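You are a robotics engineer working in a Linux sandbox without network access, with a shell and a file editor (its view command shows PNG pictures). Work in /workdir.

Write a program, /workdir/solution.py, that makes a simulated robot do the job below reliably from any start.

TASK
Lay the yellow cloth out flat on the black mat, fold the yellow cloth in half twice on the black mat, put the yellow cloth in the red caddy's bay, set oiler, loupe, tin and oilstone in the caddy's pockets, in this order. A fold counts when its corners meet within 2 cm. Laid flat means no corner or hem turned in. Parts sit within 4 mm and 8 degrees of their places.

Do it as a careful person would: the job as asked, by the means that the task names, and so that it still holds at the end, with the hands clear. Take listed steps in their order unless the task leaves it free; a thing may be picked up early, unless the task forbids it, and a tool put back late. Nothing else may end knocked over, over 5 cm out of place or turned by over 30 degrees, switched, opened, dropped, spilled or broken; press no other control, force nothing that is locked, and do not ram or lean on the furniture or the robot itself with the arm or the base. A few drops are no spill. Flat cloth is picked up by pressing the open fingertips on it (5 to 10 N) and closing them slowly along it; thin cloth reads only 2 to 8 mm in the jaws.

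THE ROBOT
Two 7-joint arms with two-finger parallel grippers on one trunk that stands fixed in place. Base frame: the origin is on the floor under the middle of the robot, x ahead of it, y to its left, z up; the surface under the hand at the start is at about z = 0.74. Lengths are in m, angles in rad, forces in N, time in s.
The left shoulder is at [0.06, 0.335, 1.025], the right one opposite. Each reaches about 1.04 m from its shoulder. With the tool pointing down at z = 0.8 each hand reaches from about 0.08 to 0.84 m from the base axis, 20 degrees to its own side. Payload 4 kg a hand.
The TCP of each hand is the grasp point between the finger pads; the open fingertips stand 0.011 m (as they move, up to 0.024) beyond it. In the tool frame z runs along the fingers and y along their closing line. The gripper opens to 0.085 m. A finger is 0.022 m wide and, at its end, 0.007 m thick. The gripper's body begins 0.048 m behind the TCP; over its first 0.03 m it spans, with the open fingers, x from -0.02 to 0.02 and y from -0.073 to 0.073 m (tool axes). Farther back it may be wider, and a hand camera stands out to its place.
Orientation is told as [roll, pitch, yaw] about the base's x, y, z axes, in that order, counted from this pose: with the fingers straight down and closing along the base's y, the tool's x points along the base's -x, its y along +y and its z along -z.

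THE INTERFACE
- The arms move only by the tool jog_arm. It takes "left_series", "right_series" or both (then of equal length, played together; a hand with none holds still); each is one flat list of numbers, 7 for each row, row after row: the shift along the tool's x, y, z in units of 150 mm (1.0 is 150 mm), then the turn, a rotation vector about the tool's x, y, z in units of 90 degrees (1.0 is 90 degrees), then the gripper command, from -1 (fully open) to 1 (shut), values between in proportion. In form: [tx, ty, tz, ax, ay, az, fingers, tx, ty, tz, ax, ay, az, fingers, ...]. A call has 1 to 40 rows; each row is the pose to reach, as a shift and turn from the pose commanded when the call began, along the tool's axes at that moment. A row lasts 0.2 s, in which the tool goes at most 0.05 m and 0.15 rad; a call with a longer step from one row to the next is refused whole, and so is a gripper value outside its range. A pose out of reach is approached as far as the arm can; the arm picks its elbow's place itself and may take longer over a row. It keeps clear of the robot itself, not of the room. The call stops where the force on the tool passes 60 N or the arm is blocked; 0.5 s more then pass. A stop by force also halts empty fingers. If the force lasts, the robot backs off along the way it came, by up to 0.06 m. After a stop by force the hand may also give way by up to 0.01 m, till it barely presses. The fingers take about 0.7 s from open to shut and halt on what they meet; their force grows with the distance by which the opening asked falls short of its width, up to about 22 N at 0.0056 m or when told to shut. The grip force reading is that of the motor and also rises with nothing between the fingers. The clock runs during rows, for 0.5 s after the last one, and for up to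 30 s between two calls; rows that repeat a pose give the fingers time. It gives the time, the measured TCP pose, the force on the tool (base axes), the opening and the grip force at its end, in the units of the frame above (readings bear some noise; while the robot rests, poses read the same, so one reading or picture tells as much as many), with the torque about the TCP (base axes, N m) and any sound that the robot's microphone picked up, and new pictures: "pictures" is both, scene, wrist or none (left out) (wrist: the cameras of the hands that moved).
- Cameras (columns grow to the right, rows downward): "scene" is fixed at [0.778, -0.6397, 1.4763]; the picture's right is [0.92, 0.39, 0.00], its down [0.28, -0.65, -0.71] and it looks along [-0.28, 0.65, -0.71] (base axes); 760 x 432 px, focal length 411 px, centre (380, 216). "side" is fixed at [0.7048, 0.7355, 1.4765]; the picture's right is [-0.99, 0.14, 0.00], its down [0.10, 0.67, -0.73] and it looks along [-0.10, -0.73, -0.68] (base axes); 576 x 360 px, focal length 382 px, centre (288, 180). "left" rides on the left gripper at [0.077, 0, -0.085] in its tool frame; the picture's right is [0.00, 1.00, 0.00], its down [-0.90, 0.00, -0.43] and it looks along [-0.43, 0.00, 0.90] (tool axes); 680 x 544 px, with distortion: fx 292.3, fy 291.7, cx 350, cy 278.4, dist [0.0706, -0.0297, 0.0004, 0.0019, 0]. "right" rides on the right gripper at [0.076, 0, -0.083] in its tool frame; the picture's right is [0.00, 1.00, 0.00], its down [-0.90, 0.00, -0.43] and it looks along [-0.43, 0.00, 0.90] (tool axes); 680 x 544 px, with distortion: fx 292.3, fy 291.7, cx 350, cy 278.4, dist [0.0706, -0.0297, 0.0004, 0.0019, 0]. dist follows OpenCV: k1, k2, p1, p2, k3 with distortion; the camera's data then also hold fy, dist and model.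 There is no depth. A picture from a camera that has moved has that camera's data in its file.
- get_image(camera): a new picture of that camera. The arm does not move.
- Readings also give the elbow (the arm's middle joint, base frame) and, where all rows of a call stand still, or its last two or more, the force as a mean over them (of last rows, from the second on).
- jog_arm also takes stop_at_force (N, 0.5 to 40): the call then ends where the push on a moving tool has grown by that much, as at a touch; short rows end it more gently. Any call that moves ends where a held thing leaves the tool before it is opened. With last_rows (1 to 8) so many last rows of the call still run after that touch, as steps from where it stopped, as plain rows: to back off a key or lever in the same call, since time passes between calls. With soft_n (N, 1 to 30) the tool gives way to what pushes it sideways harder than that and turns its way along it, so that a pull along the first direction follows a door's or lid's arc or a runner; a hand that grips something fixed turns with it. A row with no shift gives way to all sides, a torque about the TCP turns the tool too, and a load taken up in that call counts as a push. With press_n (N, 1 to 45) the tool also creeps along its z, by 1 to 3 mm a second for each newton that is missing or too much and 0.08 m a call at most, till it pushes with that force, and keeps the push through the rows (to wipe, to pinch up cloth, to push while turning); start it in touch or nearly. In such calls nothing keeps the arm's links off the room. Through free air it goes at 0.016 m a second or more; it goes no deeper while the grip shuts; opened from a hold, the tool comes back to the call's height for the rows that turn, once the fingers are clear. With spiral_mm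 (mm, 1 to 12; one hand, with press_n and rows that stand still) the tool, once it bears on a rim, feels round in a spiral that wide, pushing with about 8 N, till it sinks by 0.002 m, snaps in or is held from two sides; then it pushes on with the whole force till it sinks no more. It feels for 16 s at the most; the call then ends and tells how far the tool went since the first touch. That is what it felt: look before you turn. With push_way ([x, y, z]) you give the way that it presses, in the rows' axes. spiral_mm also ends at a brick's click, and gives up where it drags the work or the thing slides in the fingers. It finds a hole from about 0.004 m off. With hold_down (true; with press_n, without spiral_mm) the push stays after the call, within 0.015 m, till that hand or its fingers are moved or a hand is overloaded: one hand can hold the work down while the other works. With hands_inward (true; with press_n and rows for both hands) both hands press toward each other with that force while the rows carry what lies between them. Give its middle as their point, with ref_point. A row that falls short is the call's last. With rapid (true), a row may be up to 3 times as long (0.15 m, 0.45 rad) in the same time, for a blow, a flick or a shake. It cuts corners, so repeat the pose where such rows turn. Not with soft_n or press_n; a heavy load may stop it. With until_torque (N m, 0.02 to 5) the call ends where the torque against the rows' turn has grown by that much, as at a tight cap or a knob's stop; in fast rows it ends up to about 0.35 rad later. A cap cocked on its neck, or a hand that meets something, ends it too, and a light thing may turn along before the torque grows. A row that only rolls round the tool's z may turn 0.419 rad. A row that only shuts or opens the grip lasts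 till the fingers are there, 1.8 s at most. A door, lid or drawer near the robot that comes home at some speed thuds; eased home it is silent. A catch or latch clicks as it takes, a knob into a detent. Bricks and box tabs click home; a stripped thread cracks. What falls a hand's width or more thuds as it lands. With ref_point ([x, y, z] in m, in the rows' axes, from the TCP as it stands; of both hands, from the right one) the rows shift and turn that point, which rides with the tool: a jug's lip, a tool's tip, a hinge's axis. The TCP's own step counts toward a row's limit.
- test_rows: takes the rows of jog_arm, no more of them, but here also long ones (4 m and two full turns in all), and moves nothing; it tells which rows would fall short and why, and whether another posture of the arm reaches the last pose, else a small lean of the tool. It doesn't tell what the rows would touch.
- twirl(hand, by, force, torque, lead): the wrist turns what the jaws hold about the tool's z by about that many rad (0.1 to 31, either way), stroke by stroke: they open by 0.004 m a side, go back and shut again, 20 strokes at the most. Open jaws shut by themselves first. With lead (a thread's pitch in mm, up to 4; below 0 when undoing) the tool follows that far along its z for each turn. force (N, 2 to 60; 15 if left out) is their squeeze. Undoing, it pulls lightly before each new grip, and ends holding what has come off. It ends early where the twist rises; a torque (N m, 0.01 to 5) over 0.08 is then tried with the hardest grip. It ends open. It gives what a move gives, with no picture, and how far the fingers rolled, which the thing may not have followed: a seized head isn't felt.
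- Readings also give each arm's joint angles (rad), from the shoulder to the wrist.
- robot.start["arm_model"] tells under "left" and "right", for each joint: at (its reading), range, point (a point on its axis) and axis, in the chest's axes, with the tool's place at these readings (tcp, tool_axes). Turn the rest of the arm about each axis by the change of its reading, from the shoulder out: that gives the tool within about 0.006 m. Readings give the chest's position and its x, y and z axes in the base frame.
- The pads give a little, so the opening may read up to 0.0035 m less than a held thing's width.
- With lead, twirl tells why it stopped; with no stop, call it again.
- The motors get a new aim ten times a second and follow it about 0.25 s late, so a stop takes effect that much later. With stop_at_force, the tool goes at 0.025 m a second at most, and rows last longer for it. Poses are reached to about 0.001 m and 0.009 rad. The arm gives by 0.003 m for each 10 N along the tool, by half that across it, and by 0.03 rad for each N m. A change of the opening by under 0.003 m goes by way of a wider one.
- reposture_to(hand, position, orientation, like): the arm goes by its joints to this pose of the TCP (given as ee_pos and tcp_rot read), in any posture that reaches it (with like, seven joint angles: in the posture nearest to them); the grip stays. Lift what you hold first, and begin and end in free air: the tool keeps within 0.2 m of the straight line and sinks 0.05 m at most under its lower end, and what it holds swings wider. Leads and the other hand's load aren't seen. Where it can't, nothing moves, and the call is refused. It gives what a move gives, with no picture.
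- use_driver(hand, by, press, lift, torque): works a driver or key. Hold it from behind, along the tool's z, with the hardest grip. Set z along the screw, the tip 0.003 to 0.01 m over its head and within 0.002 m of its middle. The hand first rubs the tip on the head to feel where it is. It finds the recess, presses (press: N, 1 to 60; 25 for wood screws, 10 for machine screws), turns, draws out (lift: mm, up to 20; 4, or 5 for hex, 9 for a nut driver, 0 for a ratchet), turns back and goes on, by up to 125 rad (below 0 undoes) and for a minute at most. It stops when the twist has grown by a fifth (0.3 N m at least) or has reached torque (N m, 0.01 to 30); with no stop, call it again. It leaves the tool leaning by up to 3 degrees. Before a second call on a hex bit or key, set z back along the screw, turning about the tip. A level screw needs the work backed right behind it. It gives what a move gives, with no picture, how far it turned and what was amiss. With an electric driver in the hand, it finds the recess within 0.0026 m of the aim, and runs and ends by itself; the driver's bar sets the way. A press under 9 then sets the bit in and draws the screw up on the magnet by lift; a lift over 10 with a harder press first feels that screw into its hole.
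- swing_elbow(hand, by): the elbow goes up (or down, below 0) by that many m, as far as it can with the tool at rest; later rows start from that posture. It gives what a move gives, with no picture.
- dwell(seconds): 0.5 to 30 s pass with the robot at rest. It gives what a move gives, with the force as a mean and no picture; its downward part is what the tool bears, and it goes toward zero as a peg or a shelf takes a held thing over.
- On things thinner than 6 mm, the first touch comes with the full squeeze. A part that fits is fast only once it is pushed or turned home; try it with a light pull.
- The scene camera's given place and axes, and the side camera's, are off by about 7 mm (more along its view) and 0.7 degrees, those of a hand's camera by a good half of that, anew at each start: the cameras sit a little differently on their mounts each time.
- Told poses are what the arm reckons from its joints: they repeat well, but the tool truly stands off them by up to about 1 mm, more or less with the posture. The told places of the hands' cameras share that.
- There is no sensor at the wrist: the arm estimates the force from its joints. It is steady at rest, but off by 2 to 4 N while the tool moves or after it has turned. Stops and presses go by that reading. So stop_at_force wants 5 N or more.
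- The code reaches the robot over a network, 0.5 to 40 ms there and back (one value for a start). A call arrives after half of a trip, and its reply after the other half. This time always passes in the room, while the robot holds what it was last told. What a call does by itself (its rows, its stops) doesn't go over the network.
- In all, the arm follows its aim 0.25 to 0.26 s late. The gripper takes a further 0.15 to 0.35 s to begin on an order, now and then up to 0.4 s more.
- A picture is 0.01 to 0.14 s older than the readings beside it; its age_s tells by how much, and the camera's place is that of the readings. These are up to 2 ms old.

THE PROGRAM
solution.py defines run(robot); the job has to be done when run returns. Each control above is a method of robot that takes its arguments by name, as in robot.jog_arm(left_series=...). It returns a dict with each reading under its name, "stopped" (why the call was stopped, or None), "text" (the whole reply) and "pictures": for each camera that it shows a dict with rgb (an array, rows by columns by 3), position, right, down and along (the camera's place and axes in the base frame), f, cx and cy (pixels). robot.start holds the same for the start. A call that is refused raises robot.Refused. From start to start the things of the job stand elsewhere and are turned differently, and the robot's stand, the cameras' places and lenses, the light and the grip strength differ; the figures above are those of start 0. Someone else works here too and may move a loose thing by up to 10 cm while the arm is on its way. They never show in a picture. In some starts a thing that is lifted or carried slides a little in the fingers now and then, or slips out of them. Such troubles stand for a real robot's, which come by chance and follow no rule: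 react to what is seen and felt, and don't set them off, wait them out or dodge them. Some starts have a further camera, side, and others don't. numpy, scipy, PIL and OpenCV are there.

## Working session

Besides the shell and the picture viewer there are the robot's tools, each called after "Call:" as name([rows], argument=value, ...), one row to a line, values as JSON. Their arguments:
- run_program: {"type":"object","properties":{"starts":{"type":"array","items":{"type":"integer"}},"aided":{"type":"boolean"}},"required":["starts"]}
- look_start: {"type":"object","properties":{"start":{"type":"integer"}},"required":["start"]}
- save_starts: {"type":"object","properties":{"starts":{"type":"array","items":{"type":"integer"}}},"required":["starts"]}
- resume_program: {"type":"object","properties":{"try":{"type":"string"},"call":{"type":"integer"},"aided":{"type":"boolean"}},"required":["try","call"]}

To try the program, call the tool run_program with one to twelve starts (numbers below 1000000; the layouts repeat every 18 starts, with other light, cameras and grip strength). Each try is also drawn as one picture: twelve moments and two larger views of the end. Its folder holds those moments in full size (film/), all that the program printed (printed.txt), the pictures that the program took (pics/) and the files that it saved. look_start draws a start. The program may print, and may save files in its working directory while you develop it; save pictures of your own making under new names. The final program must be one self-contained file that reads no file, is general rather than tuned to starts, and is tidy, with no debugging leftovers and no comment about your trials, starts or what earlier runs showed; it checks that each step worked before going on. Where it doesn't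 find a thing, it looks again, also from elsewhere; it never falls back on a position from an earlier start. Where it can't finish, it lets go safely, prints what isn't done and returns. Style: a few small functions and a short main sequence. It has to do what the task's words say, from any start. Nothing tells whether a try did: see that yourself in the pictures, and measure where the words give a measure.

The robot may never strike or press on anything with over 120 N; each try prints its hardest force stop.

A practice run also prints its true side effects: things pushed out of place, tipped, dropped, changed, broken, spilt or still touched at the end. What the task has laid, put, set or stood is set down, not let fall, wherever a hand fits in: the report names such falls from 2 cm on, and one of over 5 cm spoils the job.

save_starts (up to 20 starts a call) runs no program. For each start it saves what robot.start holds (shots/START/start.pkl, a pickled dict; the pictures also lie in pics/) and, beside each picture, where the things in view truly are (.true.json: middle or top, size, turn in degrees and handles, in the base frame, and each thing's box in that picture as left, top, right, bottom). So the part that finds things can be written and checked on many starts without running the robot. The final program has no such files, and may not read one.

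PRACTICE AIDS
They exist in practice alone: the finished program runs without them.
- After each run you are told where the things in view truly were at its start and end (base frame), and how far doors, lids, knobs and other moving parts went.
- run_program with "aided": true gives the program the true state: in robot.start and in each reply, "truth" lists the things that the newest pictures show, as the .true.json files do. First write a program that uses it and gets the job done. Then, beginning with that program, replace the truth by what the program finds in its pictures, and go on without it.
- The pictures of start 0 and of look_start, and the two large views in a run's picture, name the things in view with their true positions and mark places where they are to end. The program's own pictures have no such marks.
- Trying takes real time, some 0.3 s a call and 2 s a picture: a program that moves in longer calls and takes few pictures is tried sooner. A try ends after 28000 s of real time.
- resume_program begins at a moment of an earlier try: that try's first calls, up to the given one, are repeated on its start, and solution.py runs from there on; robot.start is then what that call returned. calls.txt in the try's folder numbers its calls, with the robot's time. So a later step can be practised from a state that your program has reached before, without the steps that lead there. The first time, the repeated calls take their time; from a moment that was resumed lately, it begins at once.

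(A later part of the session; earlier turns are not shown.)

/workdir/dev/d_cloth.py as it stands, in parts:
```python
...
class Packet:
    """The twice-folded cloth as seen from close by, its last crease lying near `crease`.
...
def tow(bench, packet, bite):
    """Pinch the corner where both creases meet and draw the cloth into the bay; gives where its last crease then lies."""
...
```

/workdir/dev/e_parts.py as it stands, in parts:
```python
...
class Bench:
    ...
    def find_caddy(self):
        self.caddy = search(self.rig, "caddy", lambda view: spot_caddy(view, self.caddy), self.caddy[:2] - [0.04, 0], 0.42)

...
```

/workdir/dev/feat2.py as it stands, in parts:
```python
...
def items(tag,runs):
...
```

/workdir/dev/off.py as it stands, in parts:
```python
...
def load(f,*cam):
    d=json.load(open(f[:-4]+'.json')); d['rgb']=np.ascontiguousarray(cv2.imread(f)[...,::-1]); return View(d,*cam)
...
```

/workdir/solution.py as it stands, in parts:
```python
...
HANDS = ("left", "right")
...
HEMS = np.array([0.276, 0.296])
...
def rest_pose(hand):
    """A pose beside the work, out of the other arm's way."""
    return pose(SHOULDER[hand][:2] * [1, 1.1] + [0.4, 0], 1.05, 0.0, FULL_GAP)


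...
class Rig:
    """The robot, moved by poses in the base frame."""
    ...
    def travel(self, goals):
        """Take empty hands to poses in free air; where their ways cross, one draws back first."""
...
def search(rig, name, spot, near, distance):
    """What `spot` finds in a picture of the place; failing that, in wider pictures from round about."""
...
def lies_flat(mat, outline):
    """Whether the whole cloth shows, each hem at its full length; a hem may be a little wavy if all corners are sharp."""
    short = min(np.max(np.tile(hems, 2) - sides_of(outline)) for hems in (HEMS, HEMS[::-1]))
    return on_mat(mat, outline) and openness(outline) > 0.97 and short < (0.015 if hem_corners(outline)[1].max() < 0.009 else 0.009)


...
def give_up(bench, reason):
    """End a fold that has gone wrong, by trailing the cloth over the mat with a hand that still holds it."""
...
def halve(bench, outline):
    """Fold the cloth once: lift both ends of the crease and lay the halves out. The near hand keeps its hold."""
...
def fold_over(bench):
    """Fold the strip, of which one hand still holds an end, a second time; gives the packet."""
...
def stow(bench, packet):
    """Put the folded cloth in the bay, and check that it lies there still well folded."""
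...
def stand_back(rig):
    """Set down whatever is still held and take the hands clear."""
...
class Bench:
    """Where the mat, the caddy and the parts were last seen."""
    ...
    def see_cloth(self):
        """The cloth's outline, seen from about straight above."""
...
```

```bash
cd /workdir && sed -n 481,1100p dev/d_cloth.py
```

```text
        if ends is None:
            ends, history = shake_out(bench, outline, held, misses), []
        if ends and not on_mat(mat, bench.cloth):
            bench.survey()
        if ends:
            held, bench.cloth = ends, mat[:2]
        misses = 0 if ends else misses + 1
    raise Failure("the cloth could not be laid flat")


# ---------------------------------------------------------------- folding

def crease_pinches(bench, outline):
    """Pinch poses at the middles of the near and the far hem, leaning clear of each other; None without room."""
    far_hand, corners, roll = nearest_hand(bench.mat), corners_of(outline), -side_of(bench.mat) * np.pi
    near, far = corners[::3].mean(0), corners[1:3].mean(0)
    along = unit(far - near)
    near, far = near + (0.012 - depth_in(outline, near)) * along, far - (0.012 - depth_in(outline, far)) * along
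    for splay, bend in sorted(itertools.product(np.arange(0, MAX_LEAN, 0.04), np.arange(0, 0.55, 0.1)), key=sum):
        poses = {other(far_hand): level_pinch(other(far_hand), near, bearing(along), CREASE_GAP, roll, splay * along),
                 far_hand: level_pinch(far_hand, far, bearing(along), CREASE_GAP, 0.0, bend * along)}
        if feasible([raised(poses, dz, PINCH_GAP) for dz in (0, 0.12)], bench.obstacles()):
            return poses
    return None


def halving_stations(bench, poses, way):
    """The way up until the halves hang together, and the way that lays them out.

    Where both hands reach past the table's edge, the halves are drawn up over it, which wipes their corners flat.
    """
    def station(xy, height, lean):
        leans = {hand: (1 - 1.5 * lean) * p[4:6] + (0.5 if hand == nearest_hand(mat) else -1) * lean * way for hand, p in poses.items()}
        return arranged({hand: (xy + tips_at(p)[:2] - middle, MAT_Z + height, p[3], 0.0, leans[hand]) for hand, p in poses.items()},
                        bench.obstacles())

    mat, side, middle = bench.mat, side_of(bench.mat), middle_of(poses)
    x, end = np.linalg.norm(tips_at(poses["left"])[:2] - middle) - 0.165, np.clip(0.1 - side * mat[1], -0.12, -0.01)
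    route = [(y, 0.03) for y in np.linspace(OFF_TABLE, end + 0.04, 5)] if side > 0 else [(end + 0.2, 0.135), (end + 0.09, 0.096)]
    route = [(from_frame(mat, [x, side * y]), height) for y, height in route + [(end, 0.008)]]
    return ([station(middle, 0.08, 0.1)] + [station(xy, 0.15, 0.3) for xy in np.linspace(middle, route[0][0], 5)],
            [station(xy, height, 0.4) for xy, height in route])


def halve(bench, outline):
    """Fold the cloth once: lift both ends of the crease and lay the halves out. The near hand keeps its hold."""
    rig, free, way = bench.rig, nearest_hand(bench.mat), direction(bench.mat[2] - side_of(bench.mat) * np.pi / 2)
    bench.hems = HEMS if sides_of(outline) @ [1, -1, 1, -1] < 0 else HEMS[::-1]
    poses = crease_pinches(bench, outline)
    dbg_cloth("fold1", bench, poses or {})  #DBG
    if poses is None:
        bench.lane = -bench.lane
        smooth(bench, outline, 1)
    if poses is None or not pinch(bench, poses):
        raise Failure("the cloth could not be taken up for the first fold")
    up, down = halving_stations(bench, rig.poses(), way)
    bench.cloth = middle_of(down[-1]) - 0.08 * way
    if not (carry(rig, up, speed=0.1, hold=2) and carry(rig, down, speed=0.1)):
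        give_up(bench, "the first fold was cut short")
    carry(rig, [{free: changed(down[-1][free], 0, run * way, 0.015)} for run in (0.001, 0.002, 0.003, 0.004, 0.045)], speed=0.04)
    let_go(bench, [free], 0.015)


def is_strip(bench, outline):
    """Whether the cloth lies folded once, corner on corner."""
    side = side_of(bench.mat)
    misfit = np.abs(sides_of(outline)[[1 + side, 1]] - bench.hems * [1, 0.5] - 0.001).max()
    lack = hem_corners(outline)[1][1 + (side > 0)]
    dbg("STRIP?", round(openness(outline), 3), sides_of(outline).round(3), f"{misfit * 1000:.0f}/{lack * 1000:.0f}")  #DBG
    return on_mat(bench.mat, outline, 0) and misfit < 0.008 and lack < 0.0095 and 0.48 < openness(outline) < 0.54


def strip_ends(bench, hand):
    """Check the first fold with this hand's camera; gives the near and the far end of the strip's open side."""
    bench.rig.go(hand, viewpoint(hand, bench.cloth, 0.4, 1.5 * side_of(bench.mat), FULL_GAP))
    outline = spot_cloth(bench.rig.picture(hand))
    dbg_cloth("strip", bench)  #DBG
    if outline is None or not is_strip(bench, outline):
        give_up(bench, "the corners of the first fold do not meet")
    return box_corners(outline)[[3, 2] if hand == "left" else [0, 1]]


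def end_over_stations(bench, near, far):
    """The ways to stand the strip's near end upright, to grip both its open corners, and to lay them on the far ones."""
    def station(*rows):
        return arranged({hand: (near + place[:2] @ axes, MAT_Z + place[2], angle + side * np.radians(heading), gap, lean @ axes)
                         for hand, (place, heading, gap, lean) in zip(hands, rows)}, bench.obstacles())

    def swung(turn):
        middle, radius = (held[0] + held[1]) / 2, (held[1] - held[0]) / 2
        place = middle - radius * np.cos(turn), middle + radius * np.cos(turn), np.sqrt(2) * radius * np.sin(turn)
        return place, 180 - 28 * turn, 0.0, (-0.2 * turn, -0.6)

    def gripping(back, up, gap):
        return (0.02 - back, 0.02 - back, 0.004 + up), 135, gap, (0.49, 0.49)

    # Places are given from the open near corner: along the strip, toward its crease, and up.
    side, hands = side_of(bench.mat), (other(nearest_hand(bench.mat)), nearest_hand(bench.mat))
    length, angle = np.linalg.norm(far - near), bearing(far - near)
    axes = np.array([direction(angle), direction(angle - side * np.pi / 2)])
    held = axes @ (tips_at(bench.rig.pose(hands[0]))[:2] - near)
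    # Once let go, the corners fall on further if the strip is askew, and so looks too long, or if the arm is stretched.
    fall = 1.6 * np.clip(length - bench.hems[0] - 0.008, -0.001, 0.007) + 0.1 * np.clip(far[0] - 0.8, -0.03, 0.03)
    length, width, inset = length - fall, held[1] - 0.004 - fall / 3, 0.017 - fall / 3
    stand = [station(swung(turn), gripping(0.032, up, 0.06)) for turn, up in ((0.3, 0.14), (0.7, 0.11), (1.15, 0.08), (1.6, 0.054))]
    grips = ([station(swung(1.6), gripping(-deeper, -deeper / 3, gap)) for gap in (0.06, 0.06, 0.06, 0.05, 0.04, 0.03, 0.02, 0.01, 0.0)]
             for deeper in (0, 0.007))
    over = [station(((0.085, 0.1, 0.09), 120, 0.0, (-0.1, -0.9)), ((0.06, 0.026, 0.065), 110, 0.0, (0.4, 0.25))),
            station(((length / 2, width, 0.11), 90, 0.0, (0, -1.1)), ((length / 2, 0.025, 0.11), 90, 0.0, (0, 0.1))),
            station(((length - 0.06, width, 0.055), 35, 0.0, (0, -0.9)), ((length - 0.063, 0.022, 0.055), 90, 0.0, (-0.3, 0.1))),
            station(((length - 0.02, width - 0.004, 0.012), 0, 0.0, (0, -0.65)), ((length - 0.025, inset, 0.01), 90, 0.0, (-0.4, 0.1)))]
    return stand, grips, over


def take_corners(rig, hand, stand, grips):
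    """Grip both corners of the strip's near end, again and deeper if the grip reads too thin; true if both hands hold."""
    rig.go(hand, stand[0][hand])
    for before, grip in zip((stand, []), grips):
        if not carry(rig, before + grip, speed=0.07, hold=3) or rig.gap(hand) > TWO_CORNERS:
            break
        dbg("REGRIP", rig.gap(hand))  #DBG
    return holding(rig, HANDS) == list(HANDS)


def fold_over(bench):
    """Fold the strip, of which one hand still holds an end, a second time; gives the packet."""
    rig, free = bench.rig, nearest_hand(bench.mat)
    near, far = strip_ends(bench, free)
    stand, grips, over = end_over_stations(bench, near, far)
    if not (take_corners(rig, free, stand, grips) and carry(rig, over, speed=0.08)):
        give_up(bench, "the second fold was cut short")
    dbg_note(rig, f"over {[rig.gap(hand) for hand in HANDS]}")  #DBG
    ends = let_go(bench, (free, other(free)), 0.03)
    dbg_note(rig, "over released")  #DBG
    way = direction(bearing(ends[0] - ends[-1]) - side_of(bench.mat) * 1.3)
    iron(bench, free, ends[0] + 0.028 * way, way, 0.07, 0.0027)
    bench.cloth = np.mean(ends, axis=0) - 0.05 * direction(bench.mat[2])
    packet, covered = Packet(bench, bench.cloth + (near - far) / 4), near + bench.hems[0] * unit(far - near)
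    dbg("UNDER", (packet.axes @ (packet.steps[0] - covered) * 1000).round(), "ex", round((np.linalg.norm(far - near) - bench.hems[0]) * 1000))  #DBG
    beside = np.linalg.norm(packet.steps[0] - covered)
    if beside > 0.0175:
        raise Failure(f"the upper corners lie {1000 * beside:.0f} mm beside the lower ones")
    return square_up(bench, packet)


def inner_edge(view, corner, along, inward):
    """How far inside a side of the folded cloth, at its open corner, the edge of a layer shows; zero if none does."""
    depths, runs = np.meshgrid(np.arange(0, 0.032, 0.0005), np.arange(0.012, 0.05, 0.001))
    shade, yellow, lines = np.log(view.rgb[..., 1] + 1), view.mask(YELLOW), []
    for slope in np.linspace(-0.2, 0.2, 9):
        points = at_height(corner + np.dstack([runs, depths + slope * (runs - 0.006)]) @ [along, inward], MAT_Z + 0.003)
        inside = ndimage.minimum_filter1d(view.sample(points, yellow) > 0.99, 9)
        line = np.median(ndimage.gaussian_filter1d(view.sample(points, shade), 1.5, order=1) * inside, axis=0)
        lines.append(np.abs(line - ndimage.median_filter(line, 25)))
    line = np.max(lines, axis=0)
    return depths[0, (line > 0.011) & (line == ndimage.maximum_filter1d(line, 25))].max(initial=0)


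def is_plain(view, corner, axes):
    """Whether no edge of a layer runs across the inner part of the folded cloth."""
    ticks = np.arange(0.028, 0.105, 0.001)
    shade = np.log(view.sample(at_height(corner + np.dstack(np.meshgrid(ticks, ticks)) @ axes, MAT_Z + 0.004))[..., 1] + 1)
    return np.percentile(np.hypot(*np.gradient(ndimage.gaussian_filter(shade, 1) - ndimage.gaussian_filter(shade, 5))), 99.5) < 0.06


class Packet:
    """The twice-folded cloth as seen from close by, its last crease lying near `crease`.

    Its `corners` begin with the open one, followed by the crease's ends. At the open one, the top layer
    ends at `top`, and the two outermost layers at `steps`.
    """

    def __init__(self, bench, crease):
        view = look(bench.rig, nearest_hand(bench.cloth), bench.cloth, 0.27)
        self.outline = outline = spot_cloth(view)
        if outline is None:
            raise Failure("the folded cloth is not where it was laid")
        dbg_cloth("close", bench)  #DBG
        turns = [np.roll(box_corners(outline)[::side_of(bench.mat)], k, 0) for k in range(4)]
        self.corners = corners = min(turns, key=lambda turn: np.linalg.norm(turn[1:3].mean(0) - crease))
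        self.axes = axes = np.array([unit(corners[k] - corners[0]) for k in (1, 3)])
        self.steps = outline[np.argmin(outline @ axes.T @ [[3, 1], [1, 3]], axis=0)]
        self.top = corners[0] + [inner_edge(view, corners[0], *axes[::-1]), inner_edge(view, corners[0], *axes)] @ axes
        if depth_in(outline, self.top) < 0:
            self.top = outline[np.linalg.norm(outline - self.top, axis=1).argmin()]
        self.apart = max(np.linalg.norm(a - b) for a, b in itertools.combinations([self.top, *self.steps], 2))
        self.lag = self.steps.mean(0) + 0.002 * axes.sum(0) - self.top
        self.crease, bench.cloth = corners[1:3].mean(0), corners.mean(0)
        # Drawn into the bay the cloth lies tighter, and is wider only if its upper half has slid aside.
        spare, most = np.ptp(outline @ axes.T, axis=0) - bench.hems / 2, (0.017, 0.0105 if on_caddy(bench.caddy, bench.cloth) else 0.018)
        self.neat = self.apart < 0.0205 and np.all((-0.007 < spare) & (spare < most)) and is_plain(view, corners[0], axes)
        dbg("PACKET?", round(openness(outline), 3), (np.ptp(outline @ axes.T, axis=0) - bench.hems / 2).round(3), ((np.vstack([self.steps, self.top]) - corners[0]) @ axes.T * 1000).round().tolist(), "apart", self.apart.round(3))  #DBG


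def nudge(bench, packet, height):
    """Slide the top layer's corner onto the others with the shut fingertips, which stay this high over the ground."""
    hand, spot = nearest_hand(packet.top), packet.top + 0.018 * packet.axes.sum(0)
    z = height + (FLOOR_Z if on_caddy(bench.caddy, spot) else MAT_Z)
    stroke = [{hand: on_tips(hand, xy, z, outward(hand, spot), 0.0)} for xy in (spot, spot + packet.lag)]
    dbg("NUDGE", (-packet.axes @ packet.lag * 1000).round())  #DBG
    if feasible(stroke, bench.obstacles()):
        if touch_down(bench.rig, stroke[0]):
            carry(bench.rig, stroke[:1] + stroke, speed=0.015, hold=2)
        rise(bench.rig, [hand], 0.02, 0.12)


def square_up(bench, packet):
    """Nudge the corners of the folded cloth together and check them; gives the packet as it then lies."""
    for height in (0.003, 0.0024):
        if 0.013 < packet.apart < 0.03 and np.linalg.norm(packet.lag) > 0.006:
            nudge(bench, packet, height)
            packet = Packet(bench, packet.crease)
    bench.rig.report(f"the corners that show meet within {1000 * packet.apart:.0f} mm")
    if not packet.neat:
        raise Failure("the cloth is not neatly folded")
    return packet


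# ---------------------------------------------------------------- stowing

def in_bay(caddy, outline):
    return np.all(np.abs(to_frame(caddy, outline) - BAY) < BAY_SIDES / 2)


def tow_route(caddy, start, inward):
    """Places, heights and directions that draw the folded cloth along an arc, over the rim and squarely into the bay."""
    first, last = start + TOW_ARM * direction(inward), from_frame(caddy, BAY - [0.008, 0.006])
    route = [(first, turn) for turn in np.arange(inward, caddy[2] + np.pi / 4, 0.3)]
    bend = min(caddy[2] + TOW_END - inward, TOW_END - np.pi / 4)
    for part in np.linspace(0.1, 1, 10):
        middle = first + part * (last - first) - bend / 2 * part * (1 - part) * leftward(last - first)
        route.append((middle, caddy[2] + TOW_END - (1 - part) * bend))
    route = [(middle - TOW_ARM * direction(turn), turn) for middle, turn in route]
    return [(xy, min(np.interp(to_frame(caddy, xy)[1], [0.12, 0.3], [0.07, 0.025]), 0.005 + 0.55 * np.linalg.norm(xy - route[-1][0])), turn)
            for xy, turn in route]


def tow(bench, packet, bite):
    """Pinch the corner where both creases meet and draw the cloth into the bay; gives where its last crease then lies."""
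    rig, hand, way = bench.rig, nearest_hand(bench.caddy), -unit(packet.axes.sum(0))
    spot = packet.corners[2] + (np.min((packet.outline - packet.corners[2]) @ way) + bite) * way
    inward = 1 + wrap(bearing(way) - 1)
    p = level_pinch(hand, spot, inward, 2 * bite + 0.03, bench.caddy[2] + TOW_END - inward, 0.2 * way)
    dbg_cloth("stow", bench, {hand: p})  #DBG
    if not pinch(bench, {hand: p}):
        return packet.crease
    dbg_note(rig, f"grip {rig.gap(hand)}")  #DBG
    route = [on_tips(hand, xy, MAT_Z + height, min(p[3] + turn - inward, outward(hand, xy) + MAX_TWIST), 0.0, lean=0.2 * direction(turn))
             for xy, height, turn in tow_route(bench.caddy, spot, inward)]
    rig.go(hand, *route, speed=0.08)
    end, turn = tips_at(rig.pose(hand))[:2], rig.pose(hand)[3] - p[3] + inward
    bench.cloth = end + TOW_ARM * direction(turn)
    release(rig, hand, 0.025)
    return end + 0.07 * direction(turn + side_of(bench.mat) * np.pi / 4)


def stow(bench, packet):
    """Put the folded cloth in the bay, and check that it lies there still well folded."""
    bench.find_caddy()
    for bite in (0.003, 0.007, 0.011, 0.005, 0.009):
        packet = square_up(bench, Packet(bench, tow(bench, packet, bite)))
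        bench.find_caddy()
        if in_bay(bench.caddy, packet.outline):
            return
    raise Failure("the cloth did not get into the bay")


def stand_back(rig):
    """Set down whatever is still held and take the hands clear."""
    for hand in HANDS:
        if rig.grip[hand] == 0 and rig.gap(hand) > EMPTY:
            rig.go(hand, changed(rig.pose(hand), MAT_Z + 0.012 - tips_at(rig.pose(hand))[2]), stop_at_force=6)
        if rig.pose(hand)[2] < 0.88:
            release(rig, hand, np.clip(rig.gap(hand) + 0.008, 0.03, FULL_GAP))
    rig.travel({hand: rest_pose(hand) for hand in HANDS})


def put_cloth_away(bench):
    """Spread, fold and stow the cloth, beginning anew whenever a step does not come out right."""
    for attempt in range(20):
        try:
            if attempt:
                stand_back(bench.rig)
            halve(bench, spread(bench))
            stow(bench, fold_over(bench))
            return
        except (Failure, bench.rig.robot.Refused) as error:
            bench.rig.report(error)
        if bench.rig.state["time"] > PATIENCE:
            break
    raise Failure("the cloth could not be folded and stowed")
```

```bash
cd /workdir && cat dev/fake.py dev/off.py; cat dev/final.sh dev/mk.sh; cat /tmp/p.py
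```

```text
# kinematic stand-in for the robot, to catch slips in the code before a real try
import pickle,glob,json,numpy as np
from scipy.spatial.transform import Rotation as R_
class Fake:
    class Refused(Exception): pass
    def __init__(s,n):
        s.start=pickle.load(open(f'/workdir/shots/{n}/start.pkl','rb'))
        s.start['truth']=[t for f in glob.glob(f'/workdir/shots/{n}/pics/*.true.json') for t in json.load(open(f))['things']]
        s.st=dict(s.start)
    def jog_arm(s,**k):
        s.st=dict(s.st); D=np.diag([-1.,1,-1])
        for h in ('left','right'):
            if h+'_series' in k:
                rows=np.array(k[h+'_series']).reshape(-1,7); assert len(rows)<=40
                pr=np.vstack([np.zeros(7),rows])
                assert np.linalg.norm(np.diff(pr[:,:3],axis=0),axis=1).max()*.15<=.05,'step'
                Rs=R_.from_rotvec(pr[:,3:6]*np.pi/2); assert (Rs[:-1].inv()*Rs[1:]).magnitude().max()<=.15,'turn'
                A=R_.from_euler('xyz',s.st[h+'_tcp_rot']).as_matrix()@D
                s.st[h+'_ee_pos']=list(s.st[h+'_ee_pos']+A@rows[-1,:3]*.15)
                s.st[h+'_tcp_rot']=list(R_.from_matrix(A@Rs[-1].as_matrix()@D).as_euler('xyz'))
                s.st[h+'_finger_gap']=max((1-rows[-1,6])/2*.085,.002)
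        s.st['time']+=.2*len(rows)+.5
        return s.st
# offline helpers
import json,glob,os,sys,re
import cv2,numpy as np
src=''.join(open('/workdir/dev/'+f).read() for f in ('a_head.py','b_motion.py','c_vision.py','d_cloth.py','e_parts.py') if os.path.exists('/workdir/dev/'+f))
exec(src)
def dbg(*a): pass
def load(f,*cam):
    d=json.load(open(f[:-4]+'.json')); d['rgb']=np.ascontiguousarray(cv2.imread(f)[...,::-1]); return View(d,*cam)
def truth0(s):
    th={}
    for f in glob.glob(f'/workdir/shots/{s%18}/pics/*.true.json'):
        for t in json.load(open(f))['things']: th[t['name']]=t
    return th
def mounts(run):
    L=open(f'/workdir/runs/{run}/log.txt').read()
    return dict(zip(HANDS,[np.array(eval(x)[:6]) for x in re.findall(r'^mount (\[.*?\])',L,re.M)]))
import pickle
def calib(run,h):
    f=f'/workdir/runs/{run}/calib_{h}.pkl'
    if not os.path.exists(f):
        fs=[x for x in sorted(glob.glob(f'/workdir/runs/{run}/pics/*_{h}.png')) if not os.path.basename(x).startswith('000')][:4]
        t=np.r_[truth0(int(run.split('start')[1]))['black mat']['top'][:2],0]
        m,mat=fit_mount([load(x) for x in fs],t+[0.003,0.003,0])
        grey=np.median([load(x).sample(Plan(mat,0.14,MAT_Z,0.005).points) for x in fs],axis=(0,1,2))
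        pickle.dump((m,mat,grey),open(f,'wb'))
    return pickle.load(open(f,'rb'))
def st(run):
    L=open(f'/workdir/runs/{run}/log.txt').read(); return eval(re.search(r'^STATE (.*)$',L,re.M)[1])
def vw(run,f):
    f=glob.glob(f'/workdir/runs/{run}/pics/{f}*.png')[0] if '/' not in f else f
    h=f.split('_')[-1][:-4]
    return load(f,*[np.array(x) for x in st(run)['cameras'].get(h,())])
def dbg_part(*a): pass
OILER,LOUPE,TIN,OILSTONE=PARTS; LAST=[]
def dbg_cloth(*a): pass
NM={"oiler": "small oiler", "loupe": "black loupe", "tin": "marking blue tin", "oilstone": "orange oilstone"}
def bench_of(s):
    t=truth0(s); b=Bench.__new__(Bench); b.mat=np.r_[t['black mat']['top'][:2],0]; b.caddy=b.mat+[0.03,-0.355,0]
    b.parts={p:np.r_[t[NM[p.name]]['centre'][:2],np.radians(t[NM[p.name]].get('turn',0))] for p in PARTS if NM[p.name] in t}
    return b
#!/bin/bash
cd /workdir; python3 - <<'P'
import re
s=''.join(open('dev/'+f).read()+'\n\n' for f in('a_head.py','b_motion.py','c_vision.py','d_cloth.py','e_parts.py','f_main.py'))
s=''.join(l for l in s.splitlines(True) if '#DBG' not in l)
open('solution.py','w').write(re.sub(r'\n{4,}','\n\n\n',s).rstrip()+'\n')
P
python3 dev/lint.py solution.py; grep -n -i "dbg\|LAST\b\|SCORE\[\|truth" solution.py | grep -v " last"; wc -l solution.py; date
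#!/bin/bash
# mk.sh main.py : debug build
cd /workdir; cat dev/a_head.py dev/b_motion.py dev/c_vision.py dev/d_cloth.py $(ls dev/e_parts.py 2>/dev/null) dev/dbg.py "$@" > solution.py; python3 dev/lint.py solution.py; date
def sub(f,a,b):
    f='/workdir/dev/'+f; s=open(f).read(); assert s.count(a)==1,(f,a,s.count(a)); open(f,'w').write(s.replace(a,b))

import re
def fn(s,name):
    return re.search(r'^def %s\(.*?(?=^def |^# ---|^class |\Z)'%name,s,re.S|re.M)[0]
def put(name,text,F='d_cloth.py'):
    F='/workdir/dev/'+F; s=open(F).read(); open(F,'w').write(s.replace(fn(s,name),text.lstrip('\n')+('\n\n' if text else '')))
```

```bash
cd /workdir && cat dev/e_parts.py; ls runs/121_start93/pics | grep png | tr '\n' ' '; grep -n "^STATE" runs/121_start93/log.txt | head -2
```

```text
# ---------------------------------------------------------------- seeing the caddy and the parts

def rim_of(sides):
    """Points round a circle or an oblong, and the outward direction at each."""
    if len(sides) == 1:
        normals = direction(np.arange(48) * np.pi / 24).T
        return normals * sides[0] / 2, normals
    normals = direction(np.arange(48) // 12 * np.pi / 2).T
    along = np.tile(np.linspace(-0.8, 0.8, 12), 4)[:, None]
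    return (normals + along * leftward(normals.T).T) * sides / 2, normals


def fit_rim(view, image, frame, rim, z, spans):
    """Move a rim onto the edges where the image rises outward; gives its frame, its oversize and the share that fits."""
    def misfit(x):
        errors = np.sum((to_frame(x[:3], edge) - points) * normals, axis=1) - x[3]
        return 1000 * np.append(errors * (rise > 0), 0.002 * (x[2] - frame[2]))

    points, normals = rim
    x = np.append(frame, 0.0)
    for span in spans:
        across = np.arange(-span, span, 0.00025)
        probes = from_frame(x[:3], points[:, None] + across[:, None] * normals[:, None])
        index, rise = steepest(view.sample(at_height(probes, z), image), 3)
        edge = from_frame(x[:3], points + (0.00025 * index[:, None] - span) * normals)
        fit = least_squares(misfit, x, loss="cauchy", f_scale=span * 120, x_scale=0.01)
        x = fit.x
    return x[:3], x[3], np.mean((np.abs(fit.fun[:-1]) < 1) & (rise > 0))


def spot_red(view):
    """The outline of the largest red patch, or None."""
    plan = Plan((0.6, 0.0), 1.0, STRIP_Z, 0.003)
    patches = plan.outlines(cv2.morphologyEx(view.sample(plan.points, view.mask(RED)), cv2.MORPH_CLOSE, np.ones((3, 3))) > 0.5)
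    return patches[0] if patches and area(patches[0]) > 0.008 else None


def spot_caddy(view, last):
    """The caddy's frame, with its pockets toward -x, or None. Once its turn is known, that is taken to be about the same."""
    outline = spot_red(view)
    if outline is None or np.abs(np.sort(box_of(outline)[1]) - np.sort(CADDY_SIDES)).max() > 0.025:
        return None
    rims = [(rim_of(part.hole)[0] + part.pocket, rim_of(part.hole)[1]) for part in PARTS]
    fits = [fit_rim(view, view.rgb[..., 0], box_of(outline)[0] + [0, 0, turn], np.hstack(rims), STRIP_Z, (0.008, 0.004, 0.003))
            for turn in np.arange(4) * np.pi / 2]
    frame = max(fits, key=lambda fit: np.cos(fit[0][2] - last[2]) if len(last) == 3 else fit[2])[0]
    dbg("CADDY", frame.round(4), [round(fit[2], 2) for fit in fits])  #DBG
    return np.array([*frame[:2], wrap(frame[2])])


def pocket_of(caddy, part):
    return np.array([*from_frame(caddy, part.pocket), caddy[2]])


def on_caddy(caddy, frame):
    return np.all(np.abs(to_frame(caddy, frame[:2])) < CADDY_SIDES / 2)


def stencils(sides, angle, step):
    """Weights that average over a patch of these sides, and over the band round it."""
    local = to_frame([0, 0, angle], Plan((0, 0), 25.001 * step, 0.0, step).points[..., :2])
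    beyond = np.linalg.norm(local, axis=2) - sides[0] / 2 if len(sides) == 1 else (np.abs(local) - np.divide(sides, 2)).max(2)
    return [np.float32(zone / zone.sum()) for zone in (beyond < 0, (beyond > 0.002) & (beyond < 0.012))]


def spot_part(view, part, near, half=0.4):
    """The rough frame of a standing part in a picture, or None."""
    plan = Plan(near, half, TABLE_Z + part.level - 0.003, 0.002)
    colours = np.dstack([view.sample(plan.points, view.mask(colour)) for colour in part.colours])
    angles, scores = np.arange(0, np.pi, np.pi if len(part.sides) == 1 else np.pi / 18), []
    for angle in angles:
        patch, band = stencils(part.sides, angle, plan.step)
        rarest = np.atleast_3d(cv2.filter2D(colours, -1, patch)).min(2)
        scores.append(np.minimum(cv2.filter2D(colours.max(2), -1, patch), 6 * rarest) - cv2.filter2D(colours[..., 0], -1, band))
    scores = np.array(scores)
    best = np.unravel_index(np.argmax(scores - 0.4 * np.linalg.norm(plan.points[..., :2] - near[:2], axis=2)), scores.shape)
    SCORE[:] = [scores[best], scores]  #DBG
    return np.array([*plan.points[best[1:]][:2], angles[best[0]]]) if scores[best] > 0.55 else None


def measure_part(view, part, near, foot=TABLE_Z):
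    """The exact frame of a part that stands at the height `foot` about under the camera, or None."""
    frame = spot_part(view, part, near, 0.06)
    if frame is None:
        return None
    image = np.log(view.rgb.max(2) + 20) if BLACK in part.colours else -np.float32(view.mask(part.colours[0]))
    frame, oversize, share = fit_rim(view, image, frame, rim_of(part.sides), foot + part.level, (0.006, 0.004, 0.003))
    dbg_part("PART", part, frame, oversize, share, view)  #DBG
    return frame if share > 0.6 and abs(oversize) < 0.0015 else None


def measure_pocket(view, part, caddy):
    """The exact frame of the part's empty pocket, or None if it is not there."""
    frame, oversize, share = fit_rim(view, view.rgb[..., 0], pocket_of(caddy, part), rim_of(part.hole), STRIP_Z, (0.007, 0.004, 0.003))
    dbg("POCKET", part.name, np.round((frame - pocket_of(caddy, part)) * 1000, 1), round(oversize * 1000, 1), round(share, 2))  #DBG
    return frame if share > 0.65 and abs(oversize) < 0.0025 else None


class Bench:
    """Where the mat, the caddy and the parts were last seen."""

    def __init__(self, rig):
        self.rig, self.parts = rig, {}
        self.hems = HEMS                            # the flat cloth's sides, along and across its first crease
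        self.mat = calibrate(rig, find_mat(rig))
        self.lane = -0.025 * side_of(self.mat)      # how far to the left of the mat's middle the cloth is spread
        red = spot_red(rig.picture("scene"))
        self.caddy = self.mat[:2] if red is None else red.mean(0)
        self.find_caddy()
        self.survey()
        self.cloth = self.front()

    def see_cloth(self):
        """The cloth's outline, seen from about straight above."""
        def spot(view):
            self.note_parts(view, 0.14)
            return spot_cloth(view)

        for _ in range(3):
            aim, outline = self.cloth, search(self.rig, "cloth", spot, self.cloth, 0.46)
            self.cloth = box_of(outline)[0][:2]
            if np.linalg.norm(self.cloth - aim) < 0.08:
                break
        return outline

    def find_caddy(self):
        self.caddy = search(self.rig, "caddy", lambda view: spot_caddy(view, self.caddy), self.caddy[:2] - [0.04, 0], 0.42)

    def front(self):
        """The middle of the table between the robot and the caddy."""
        return self.caddy[:2] - [0.26, 0]

    def survey(self):
        self.note_parts(look(self.rig, nearest_hand(self.front()), self.front(), 0.45), 0.4)

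    def note_parts(self, view, within):
        """Take note of the parts that this picture shows in a new place."""
        for part in PARTS:
            frame = spot_part(view, part, self.parts.get(part, self.front()), within)
            if frame is not None and (part not in self.parts or np.linalg.norm((frame - self.parts[part])[:2]) > 0.01):
                self.parts[part] = frame
                dbg_part("SEEN", part, frame, 0, SCORE[0], view)  #DBG

    def obstacles(self, but=None):
        """Balls that cover the parts and the caddy's edges."""
        rims = (rim_of(BAY_SIDES + 0.004)[0] + BAY, 0.762), (rim_of(CADDY_SIDES - 0.014)[0], STRIP_Z - 0.008)
        balls = [at_height(at_height(from_frame(self.caddy, rim), z), 0.009) for rim, z in rims]
        return np.vstack(balls + [part_balls(part, frame, TABLE_Z) for part, frame in self.parts.items() if part is not but])


def part_balls(part, frame, foot):
    rim = from_frame(frame, rim_of(np.subtract(part.sides, 0.016))[0][::3])
    balls = [[*xy, foot + z] for xy in rim for z in np.linspace(0.008, part.level - 0.006, int(part.level / 0.016) + 1)]
    return at_height(balls + [[*frame[:2], foot + z] for z in np.arange(part.height - 0.008, part.level - 0.01, -0.014)], 0.01)


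# ---------------------------------------------------------------- placing the parts

def grip_pose(part, xy, foot, heading, gap=0.0):
    """The hand round a part whose foot is at this place; the camera's side is the high one."""
    p = pose(xy, foot + part.level, heading, gap, part.lean * direction(heading))
    p[:3] -= (finger_reach(part.sides[0]) - part.bite) * tool_axes(p)[:, 2]
    return p


def camera_over(p, xy):
    """The pose shifted so that its camera stands straight over this place."""
    return changed(p, shift=xy[:2] - p[:2] - (tool_axes(p) @ [0.076, 0, -0.083])[:2])


def best_grip(bench, hand, part, frame, headings):
    """Of these headings, the one that is in reach and leaves the most room round the hand."""
    def merit(heading):
        p = grip_pose(part, frame, TABLE_Z, heading, part.sides[0] + 0.012)
        in_reach = all(reachable(hand, q) and stretch(hand, q) > ARM_FOLDED for q in (changed(p, 0.06), camera_over(p, frame)))
        room = min(clearance(body(hand, p), bench.obstacles(part)), 0.015)
        return in_reach + room - 0.003 * abs(heading - outward(hand, frame))

    return max((outward(hand, frame) + wrap(heading - outward(hand, frame)) for heading in headings), key=merit)


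def holds_part(rig, hand, part):
    return rig.grip[hand] == 0 and -0.011 < rig.gap(hand) - part.sides[0] < 0.004


def pick(bench, hand, part):
    """Find the part, look at it from straight above and grip it; true if the hand has it."""
    rig, near = bench.rig, bench.parts.get(part, bench.front())
    frame = bench.parts[part] = search(rig, part.name, lambda view: spot_part(view, part, near), near, 0.36)
    headings = np.arange(-1.5, 1.6, 0.15) + outward(hand, frame) if len(part.sides) == 1 else frame[2] + np.pi * np.array([-0.5, 0.5])
    heading, gap = best_grip(bench, hand, part, frame, headings), part.sides[0] + 0.014
    over = TABLE_Z + max(part.height - part.level + 0.03, 0.07)
    rig.travel({hand: leaned(hand, camera_over(grip_pose(part, frame, TABLE_Z + 0.13, heading, gap), frame)),
                other(hand): aside(other(hand), frame)})
    rig.go(hand, camera_over(grip_pose(part, frame, over, heading, gap), frame), speed=0.15, hold=1)
    view = rig.picture(hand)
    for foot in np.linspace(FLOOR_Z, STRIP_Z, 3) if on_caddy(bench.caddy, frame) else [TABLE_Z]:
        exact = measure_part(view, part, frame, foot)
        if exact is not None:
            break
    if exact is None or np.linalg.norm(exact[:2] - frame[:2]) > 0.015:
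        return False
    heading += wrap(exact[2] - frame[2], np.pi)
    rig.go(hand, *[grip_pose(part, exact, z, heading, gap) for z in (over, foot + 0.04)], speed=0.12)
    if rig.go(hand, grip_pose(part, exact, foot, heading, gap), stop_at_force=7):
        rig.go(hand, grip_pose(part, exact, foot, heading))
    if not holds_part(rig, hand, part):
        release(rig, hand, gap)
    return holds_part(rig, hand, part)


def release(rig, hand, gap):
    p = changed(rig.pose(hand), gap=gap)
    rig.go(hand, p)
    back = -0.03 * tool_axes(p)[:, 2]
    rig.go(hand, changed(p, back[2], back[:2]), leaned(hand, changed(p, 0.13, back[:2])), speed=0.12)


def lift_needed(obstacles, hand, part, p):
    """How far this pose must be raised for the hand and the part that it holds to be clear."""
    held = part_balls(part, [*tips_at(p)[:2], p[3] + np.pi / 2], tips_at(p)[2] + part.bite - part.level)
    balls = np.vstack([body(hand, changed(p, gap=part.sides[0])), held])
    return next((lift for lift in np.arange(0, 0.12, 0.005) if clearance(balls + [0, 0, lift, 0], obstacles) > 0.003), 0.12)


def carry_part(bench, hand, part, goal):
    """Take the part to the goal at the goal's height, round other things rather than over them; true if it is still held."""
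    start, obstacles, shares, ways = bench.rig.pose(hand), bench.obstacles(part), np.linspace(0, 1, 15), []
    start[2] = goal[2]
    for bend in (0, 0.04, -0.04, 0.08, -0.08, 0.12, -0.12):
        way = start + np.outer(shares, goal - start)
        way[:, :2] += np.outer(bend * np.sin(np.pi * shares), leftward(unit((goal - start)[:2])))
        way[:, 2] += ndimage.maximum_filter1d([lift_needed(obstacles, hand, part, p) for p in way], 3)
        ways.append((way[:, 2].max() + way[:, 2].mean() + 0.1 * abs(bend), way))
    bench.rig.go(hand, *[leaned(hand, p) for p in min(ways, key=lambda way: way[0])[1]], speed=0.1, hold=1)
    return holds_part(bench.rig, hand, part)


def over_pocket(bench, hand, part):
    """Carry the part to the caddy and measure its pocket; gives the pose that seats it, or None."""
    rig, pocket = bench.rig, pocket_of(bench.caddy, part)
    headings = [part.heading] if part.lean else [side * part.heading + turn for side in (-1, 1) for turn in (0, np.pi)]
    heading = best_grip(bench, hand, part, pocket, pocket[2] + np.array(headings))
    if not carry_part(bench, hand, part, camera_over(grip_pose(part, pocket, STRIP_Z + 0.012, heading), pocket)):
        return None
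    exact = measure_pocket(rig.picture(hand), part, bench.caddy)
    if exact is None:
        return None
    bench.caddy[:2] += (exact - pocket)[:2]
    return grip_pose(part, exact, FLOOR_Z, heading)


def seat(rig, hand, part, seated):
    """Lower the part into its pocket, trying a little to the side whenever it meets the rim; true if it went in."""
    rig.go(hand, changed(seated, rig.pose(hand)[2] - seated[2]), speed=0.1)
    for reach, turn in [(0, 0), *itertools.product((0.0017, 0.0035), (0, 4, 2, 6, 1, 5, 3, 7))]:
        aim = changed(seated, 0, reach * direction(seated[3] + turn * np.pi / 4))
        rig.go(hand, changed(aim, 0.02), changed(aim, -0.001), speed=0.015, stop_at_force=6)
        if rig.pose(hand)[2] < seated[2] + 0.005 or not holds_part(rig, hand, part):
            break
        rig.go(hand, changed(aim, 0.02), speed=0.05)
    return rig.pose(hand)[2] < seated[2] + 0.005


def put_back(bench, hand, part, picked):
    """Stand the part where it was taken from the table."""
    if carry_part(bench, hand, part, changed(picked, 0.032)):
        bench.rig.go(hand, changed(picked, -0.008), speed=0.015, stop_at_force=6)


def sits(bench, hand, part):
    """Whether the part is seen upright at the bottom of its pocket."""
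    bench.find_caddy()
    pocket = pocket_of(bench.caddy, part)
    p = camera_over(pose(pocket, 0.9, outward(hand, pocket), FULL_GAP), pocket)
    bench.rig.travel({hand: leaned(hand, p), other(hand): aside(other(hand), pocket)})
    frame = measure_part(bench.rig.picture(hand), part, pocket, FLOOR_Z)
    askew = frame is None or (len(part.sides) == 2 and abs(wrap(frame[2] - pocket[2], np.pi)) > 0.1)
    return not askew and np.linalg.norm(frame[:2] - pocket[:2]) < 0.004


def set_part(bench, part):
    """Set a part in its pocket; one that has come to lie badly in the caddy is first stood on the table again."""
    rig, hand, picked = bench.rig, nearest_hand(bench.caddy), None
    for _ in range(10):
        if not pick(bench, hand, part):
            continue
        seated = None
        if picked is None or not on_caddy(bench.caddy, bench.parts[part]):
            picked = rig.pose(hand)
            seated = over_pocket(bench, hand, part)
        if (seated is None or not seat(rig, hand, part, seated)) and holds_part(rig, hand, part):
            put_back(bench, hand, part, picked)
        release(rig, hand, part.sides[0] + 0.005)
        if sits(bench, hand, part):
            bench.parts[part] = pocket_of(bench.caddy, part)
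            return
    raise Failure(f"the {part.name} does not sit in its pocket")
SCORE = []  #DBG
000_left.png 000_right.png 000_scene.png 000_side.png 005_left.png 008_left.png 010_left.png 013_left.png 016_right.png 018_right.png 021_right.png 023_right.png 024_scene.png 026_right.png 029_right.png 031_right.png 033_right.png 050_right.png 052_left.png 067_left.png 080_left.png 082_left.png 092_left.png 102_left.png 117_left.png 122_scene.png 125_scene.png 127_left.png 135_left.png 137_right.png 144_scene.png 150_right.png 152_right.png 154_right.png 168_right.png 170_left.png 172_left.png 184_left.png 197_left.png 209_left.png 221_left.png 233_left.png 242_left.png 250_left.png 258_left.png 267_left.png 275_left.png 283_left.png 291_left.png 300_left.png 307_left.png 316_left.png 318_left.png 330_left.png 338_left.png 346_left.png 355_left.png 367_left.png 369_left.png 377_left.png 386_left.png 398_left.png 410_left.png 20:STATE {'cameras': {'left': [[-0.00126, 0.01038, -0.00056, 0.00066, 0.00092, 0.0003], [0.8955199718475342, 0.9230800271034241, 0.930679976940155]], 'right': [[-0.00243, 0.00866, -0.00452, -0.00134, 2e-05, -0.00427], [1.0957000255584717, 1.1347500085830688, 1.161520004272461]]}, 'mat': [0.72069, 0.09457, -5e-05], 'caddy': [0.75077, -0.26087, -0.00032]}
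```

```bash
cd /workdir && cat > dev/smoke.py <<'E'
import json,glob,sys,re,cv2,numpy as np,time
exec(open('/workdir/solution.py').read())
exec(open('/workdir/dev/fake.py').read())
run_='121_start93'
S=eval(re.search(r'^STATE (.*)$',open(f'/workdir/runs/{run_}/log.txt').read(),re.M)[1])
def data(n):
    f=f'/workdir/runs/{run_}/pics/{n}.png'
    d=json.load(open(f[:-4]+'.json')); d['rgb']=np.ascontiguousarray(cv2.imread(f)[...,::-1]); return d
class F(Fake):
    q=['102_left','117_left','127_left','135_left','137_right','150_right','152_right','154_right']
    def get_image(s,camera):
        n=s.q.pop(0); print('pic',camera,n); return {'pictures':{camera:data(n)}}
r=F(93%18); rig=Rig(r); rig.cameras={h:tuple(np.array(x) for x in v) for h,v in S['cameras'].items()}
b=Bench.__new__(Bench); b.rig=rig; b.parts={}; b.hems=HEMS; b.mat=np.array(S['mat']); b.caddy=np.array(S['caddy']); b.lane=-0.025; b.cloth=b.mat[:2]
rig.travel({h:rest_pose(h) for h in HANDS})
o=b.see_cloth(); print(lies_flat(b.mat,o))
try:
    halve(b,o); p=fold_over(b); stow(b,p); print('stowed')
except Failure as e: print('F',e)
stand_back(rig)
try: give_up(b,'x')
except Failure as e: print('F',e)
E
python3 dev/smoke.py; grep -n "PACKET\|STRIP\|UNDER\|NUDGE" runs/121_start93/log.txt
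```

```text
pic left 102_left
True
pic left 117_left
pic left 127_left
pic left 135_left
   80 s: the corners that show meet within 14 mm
pic right 137_right
pic right 150_right
  105 s: the corners that show meet within 12 mm
pic right 152_right
stowed
F x
97:STRIP? 0.513 [0.281 0.15  0.278 0.133] 1/4
107:PACKET? 0.272 [0.008 0.013] [[1.0, 10.0], [17.0, 0.0], [17.0, 0.0]] apart 0.018
108:NUDGE [ 6. -7.]
116:PACKET? 0.269 [0.008 0.012] [[2.0, 10.0], [14.0, 3.0], [13.0, 5.0]] apart 0.014
131:PACKET? 0.253 [0.006 0.006] [[0.0, 6.0], [3.0, 3.0], [3.0, 3.0]] apart 0.004
```

```bash
cd /workdir && cat >> dev/smoke.py <<'E'
E
sed -e 's/halve(b,o); p=fold_over(b); stow(b,p); print(.stowed.)/halve(b,o); p=fold_over(b); b.find_caddy(); c=tow(b,p,0.003); q=Packet(b,c); print(c,q.corners,q.steps,q.top,q.apart)/' dev/smoke.py > /tmp/s2.py; python3 /tmp/s2.py; sed -n 118,134p runs/121_start93/log.txt | cut -c1-250; python3 - <<'E'
import cv2
i=cv2.imread('/workdir/runs/121_start93/pics/150_right.png')
cv2.imwrite('/tmp/v.png',cv2.resize(i[100:400,200:520],None,fx=3,fy=3,interpolation=cv2.INTER_CUBIC))
E
```

```text
pic left 102_left
True
pic left 117_left
pic left 127_left
pic left 135_left
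   80 s: the corners that show meet within 14 mm
pic right 137_right
pic right 150_right
[ 0.77072174 -0.32891501] [[ 0.71584031 -0.17679538]
 [ 0.69785768 -0.32008077]
 [ 0.85063556 -0.33925472]
 [ 0.86861819 -0.19596934]] [[ 0.71972809 -0.17810782]
 [ 0.71856643 -0.17966231]] [ 0.71548056 -0.18884542] 0.011547185645745622
F x
CADDY [ 0.7506 -0.2603  6.2826] [np.float64(0.46), np.float64(0.45), np.float64(0.39), np.float64(0.97)]
CLOTH stow [[0.806, 0.216, 0.751], [0.812, 0.202, 0.744], [0.811, 0.21, 0.746], [0.817, 0.211, 0.748]] 0.26 0.763 hems [0.015, 0.008, 0.006, 0.012] spread 0.015 #110
  #111 t=283.7 real=653  | l [0.45, 0.428, 0.998, 0.243, -0.005, 0.001] gap=0.0852 F=[-2.7, 0.2, 1.5] | r [0.68, 0.068, 0.889, 0.778, 0.146, 0.143] gap=0.0365 F=[-2.8, 3.5, -1.8]
  #112 t=285.6 real=654  | r [0.68, 0.072, 0.823, 0.778, 0.146, 0.143] gap=0.0365 F=[-3.4, 2.1, -1.1]
  #113 t=288.0 real=657 {'stop_at_force': 10} | r [0.679, 0.07, 0.774, 0.77, 0.139, 0.136] gap=0.0365 F=[-0.5, 1.0, -0.2]
  #114 t=292.4 real=672 {'press_n': 9, 'push_way': [-0.19376653496242044, 0.0009810475060416657, 0.9810471790257838]} | r [0.681, 0.072, 0.769, 0.772, 0.15, 0.141] gap=0.0029 F=[-0.2, 0.5, 8.4]
  #115 t=293.5 real=677  | r [0.68, 0.07, 0.782, 0.772, 0.145, 0.137] gap=0.0029 F=[1.1, -0.1, -1.1]
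HELD grip 0.0029 [[450, 428, 243], [683, 73, 14]] [[804, 211, 9], [809, 201, 1], [807, 208, 3], [814, 208, 6]]
  #117 t=301.3 real=715  | r [0.837, -0.328, 0.775, 2.421, 0.212, 0.141] gap=0.0024 F=[1.7, 1.0, 1.2]
  #118 t=302.4 real=720  | r [0.837, -0.327, 0.774, 2.421, 0.212, 0.141] gap=0.0257 F=[2.4, -0.2, 0.5]
  #119 t=304.3 real=722  | r [0.83, -0.332, 0.904, 2.422, 0.27, 0.139] gap=0.0257 F=[1.7, 0.5, 1.1]
  #120 t=309.4 real=728  | r [0.732, -0.272, 0.927, 0.095, 0.002, 0.0] gap=0.0852 F=[1.9, -1.0, 1.0] | l [0.45, 0.095, 1.001, -0.555, 0.004, -0.0] gap=0.0852 F=[-2.4, 2.6, 0.4]
CLOTH close [[0.718, -0.191, 0.755], [0.721, -0.183, 0.745], [0.72, -0.183, 0.747], [0.721, -0.179, 0.753]] 0.26 0.764 hems [0.009, 0.001, 0.004, 0.012] spread 0.012 #121
PACKET? 0.253 [0.006 0.006] [[0.0, 6.0], [3.0, 3.0], [3.0, 3.0]] apart 0.004
  #122 t=311.0 real=731  | r [0.674, -0.264, 1.078, 0.114, 0.029, 0.006] gap=0.0852 F=[0.1, -0.3, -1.2] | l [0.45, 0.099, 1.001, -0.548, 0.004, 0.0] gap=0.0852 F=[-2.3, -0.8, 0.9]
CADDY [ 0.7508 -0.2608  6.282 ] [np.float64(0.34), np.float64(0.44), np.float64(0.35), np.float64(0.98)]
DONE OK
```

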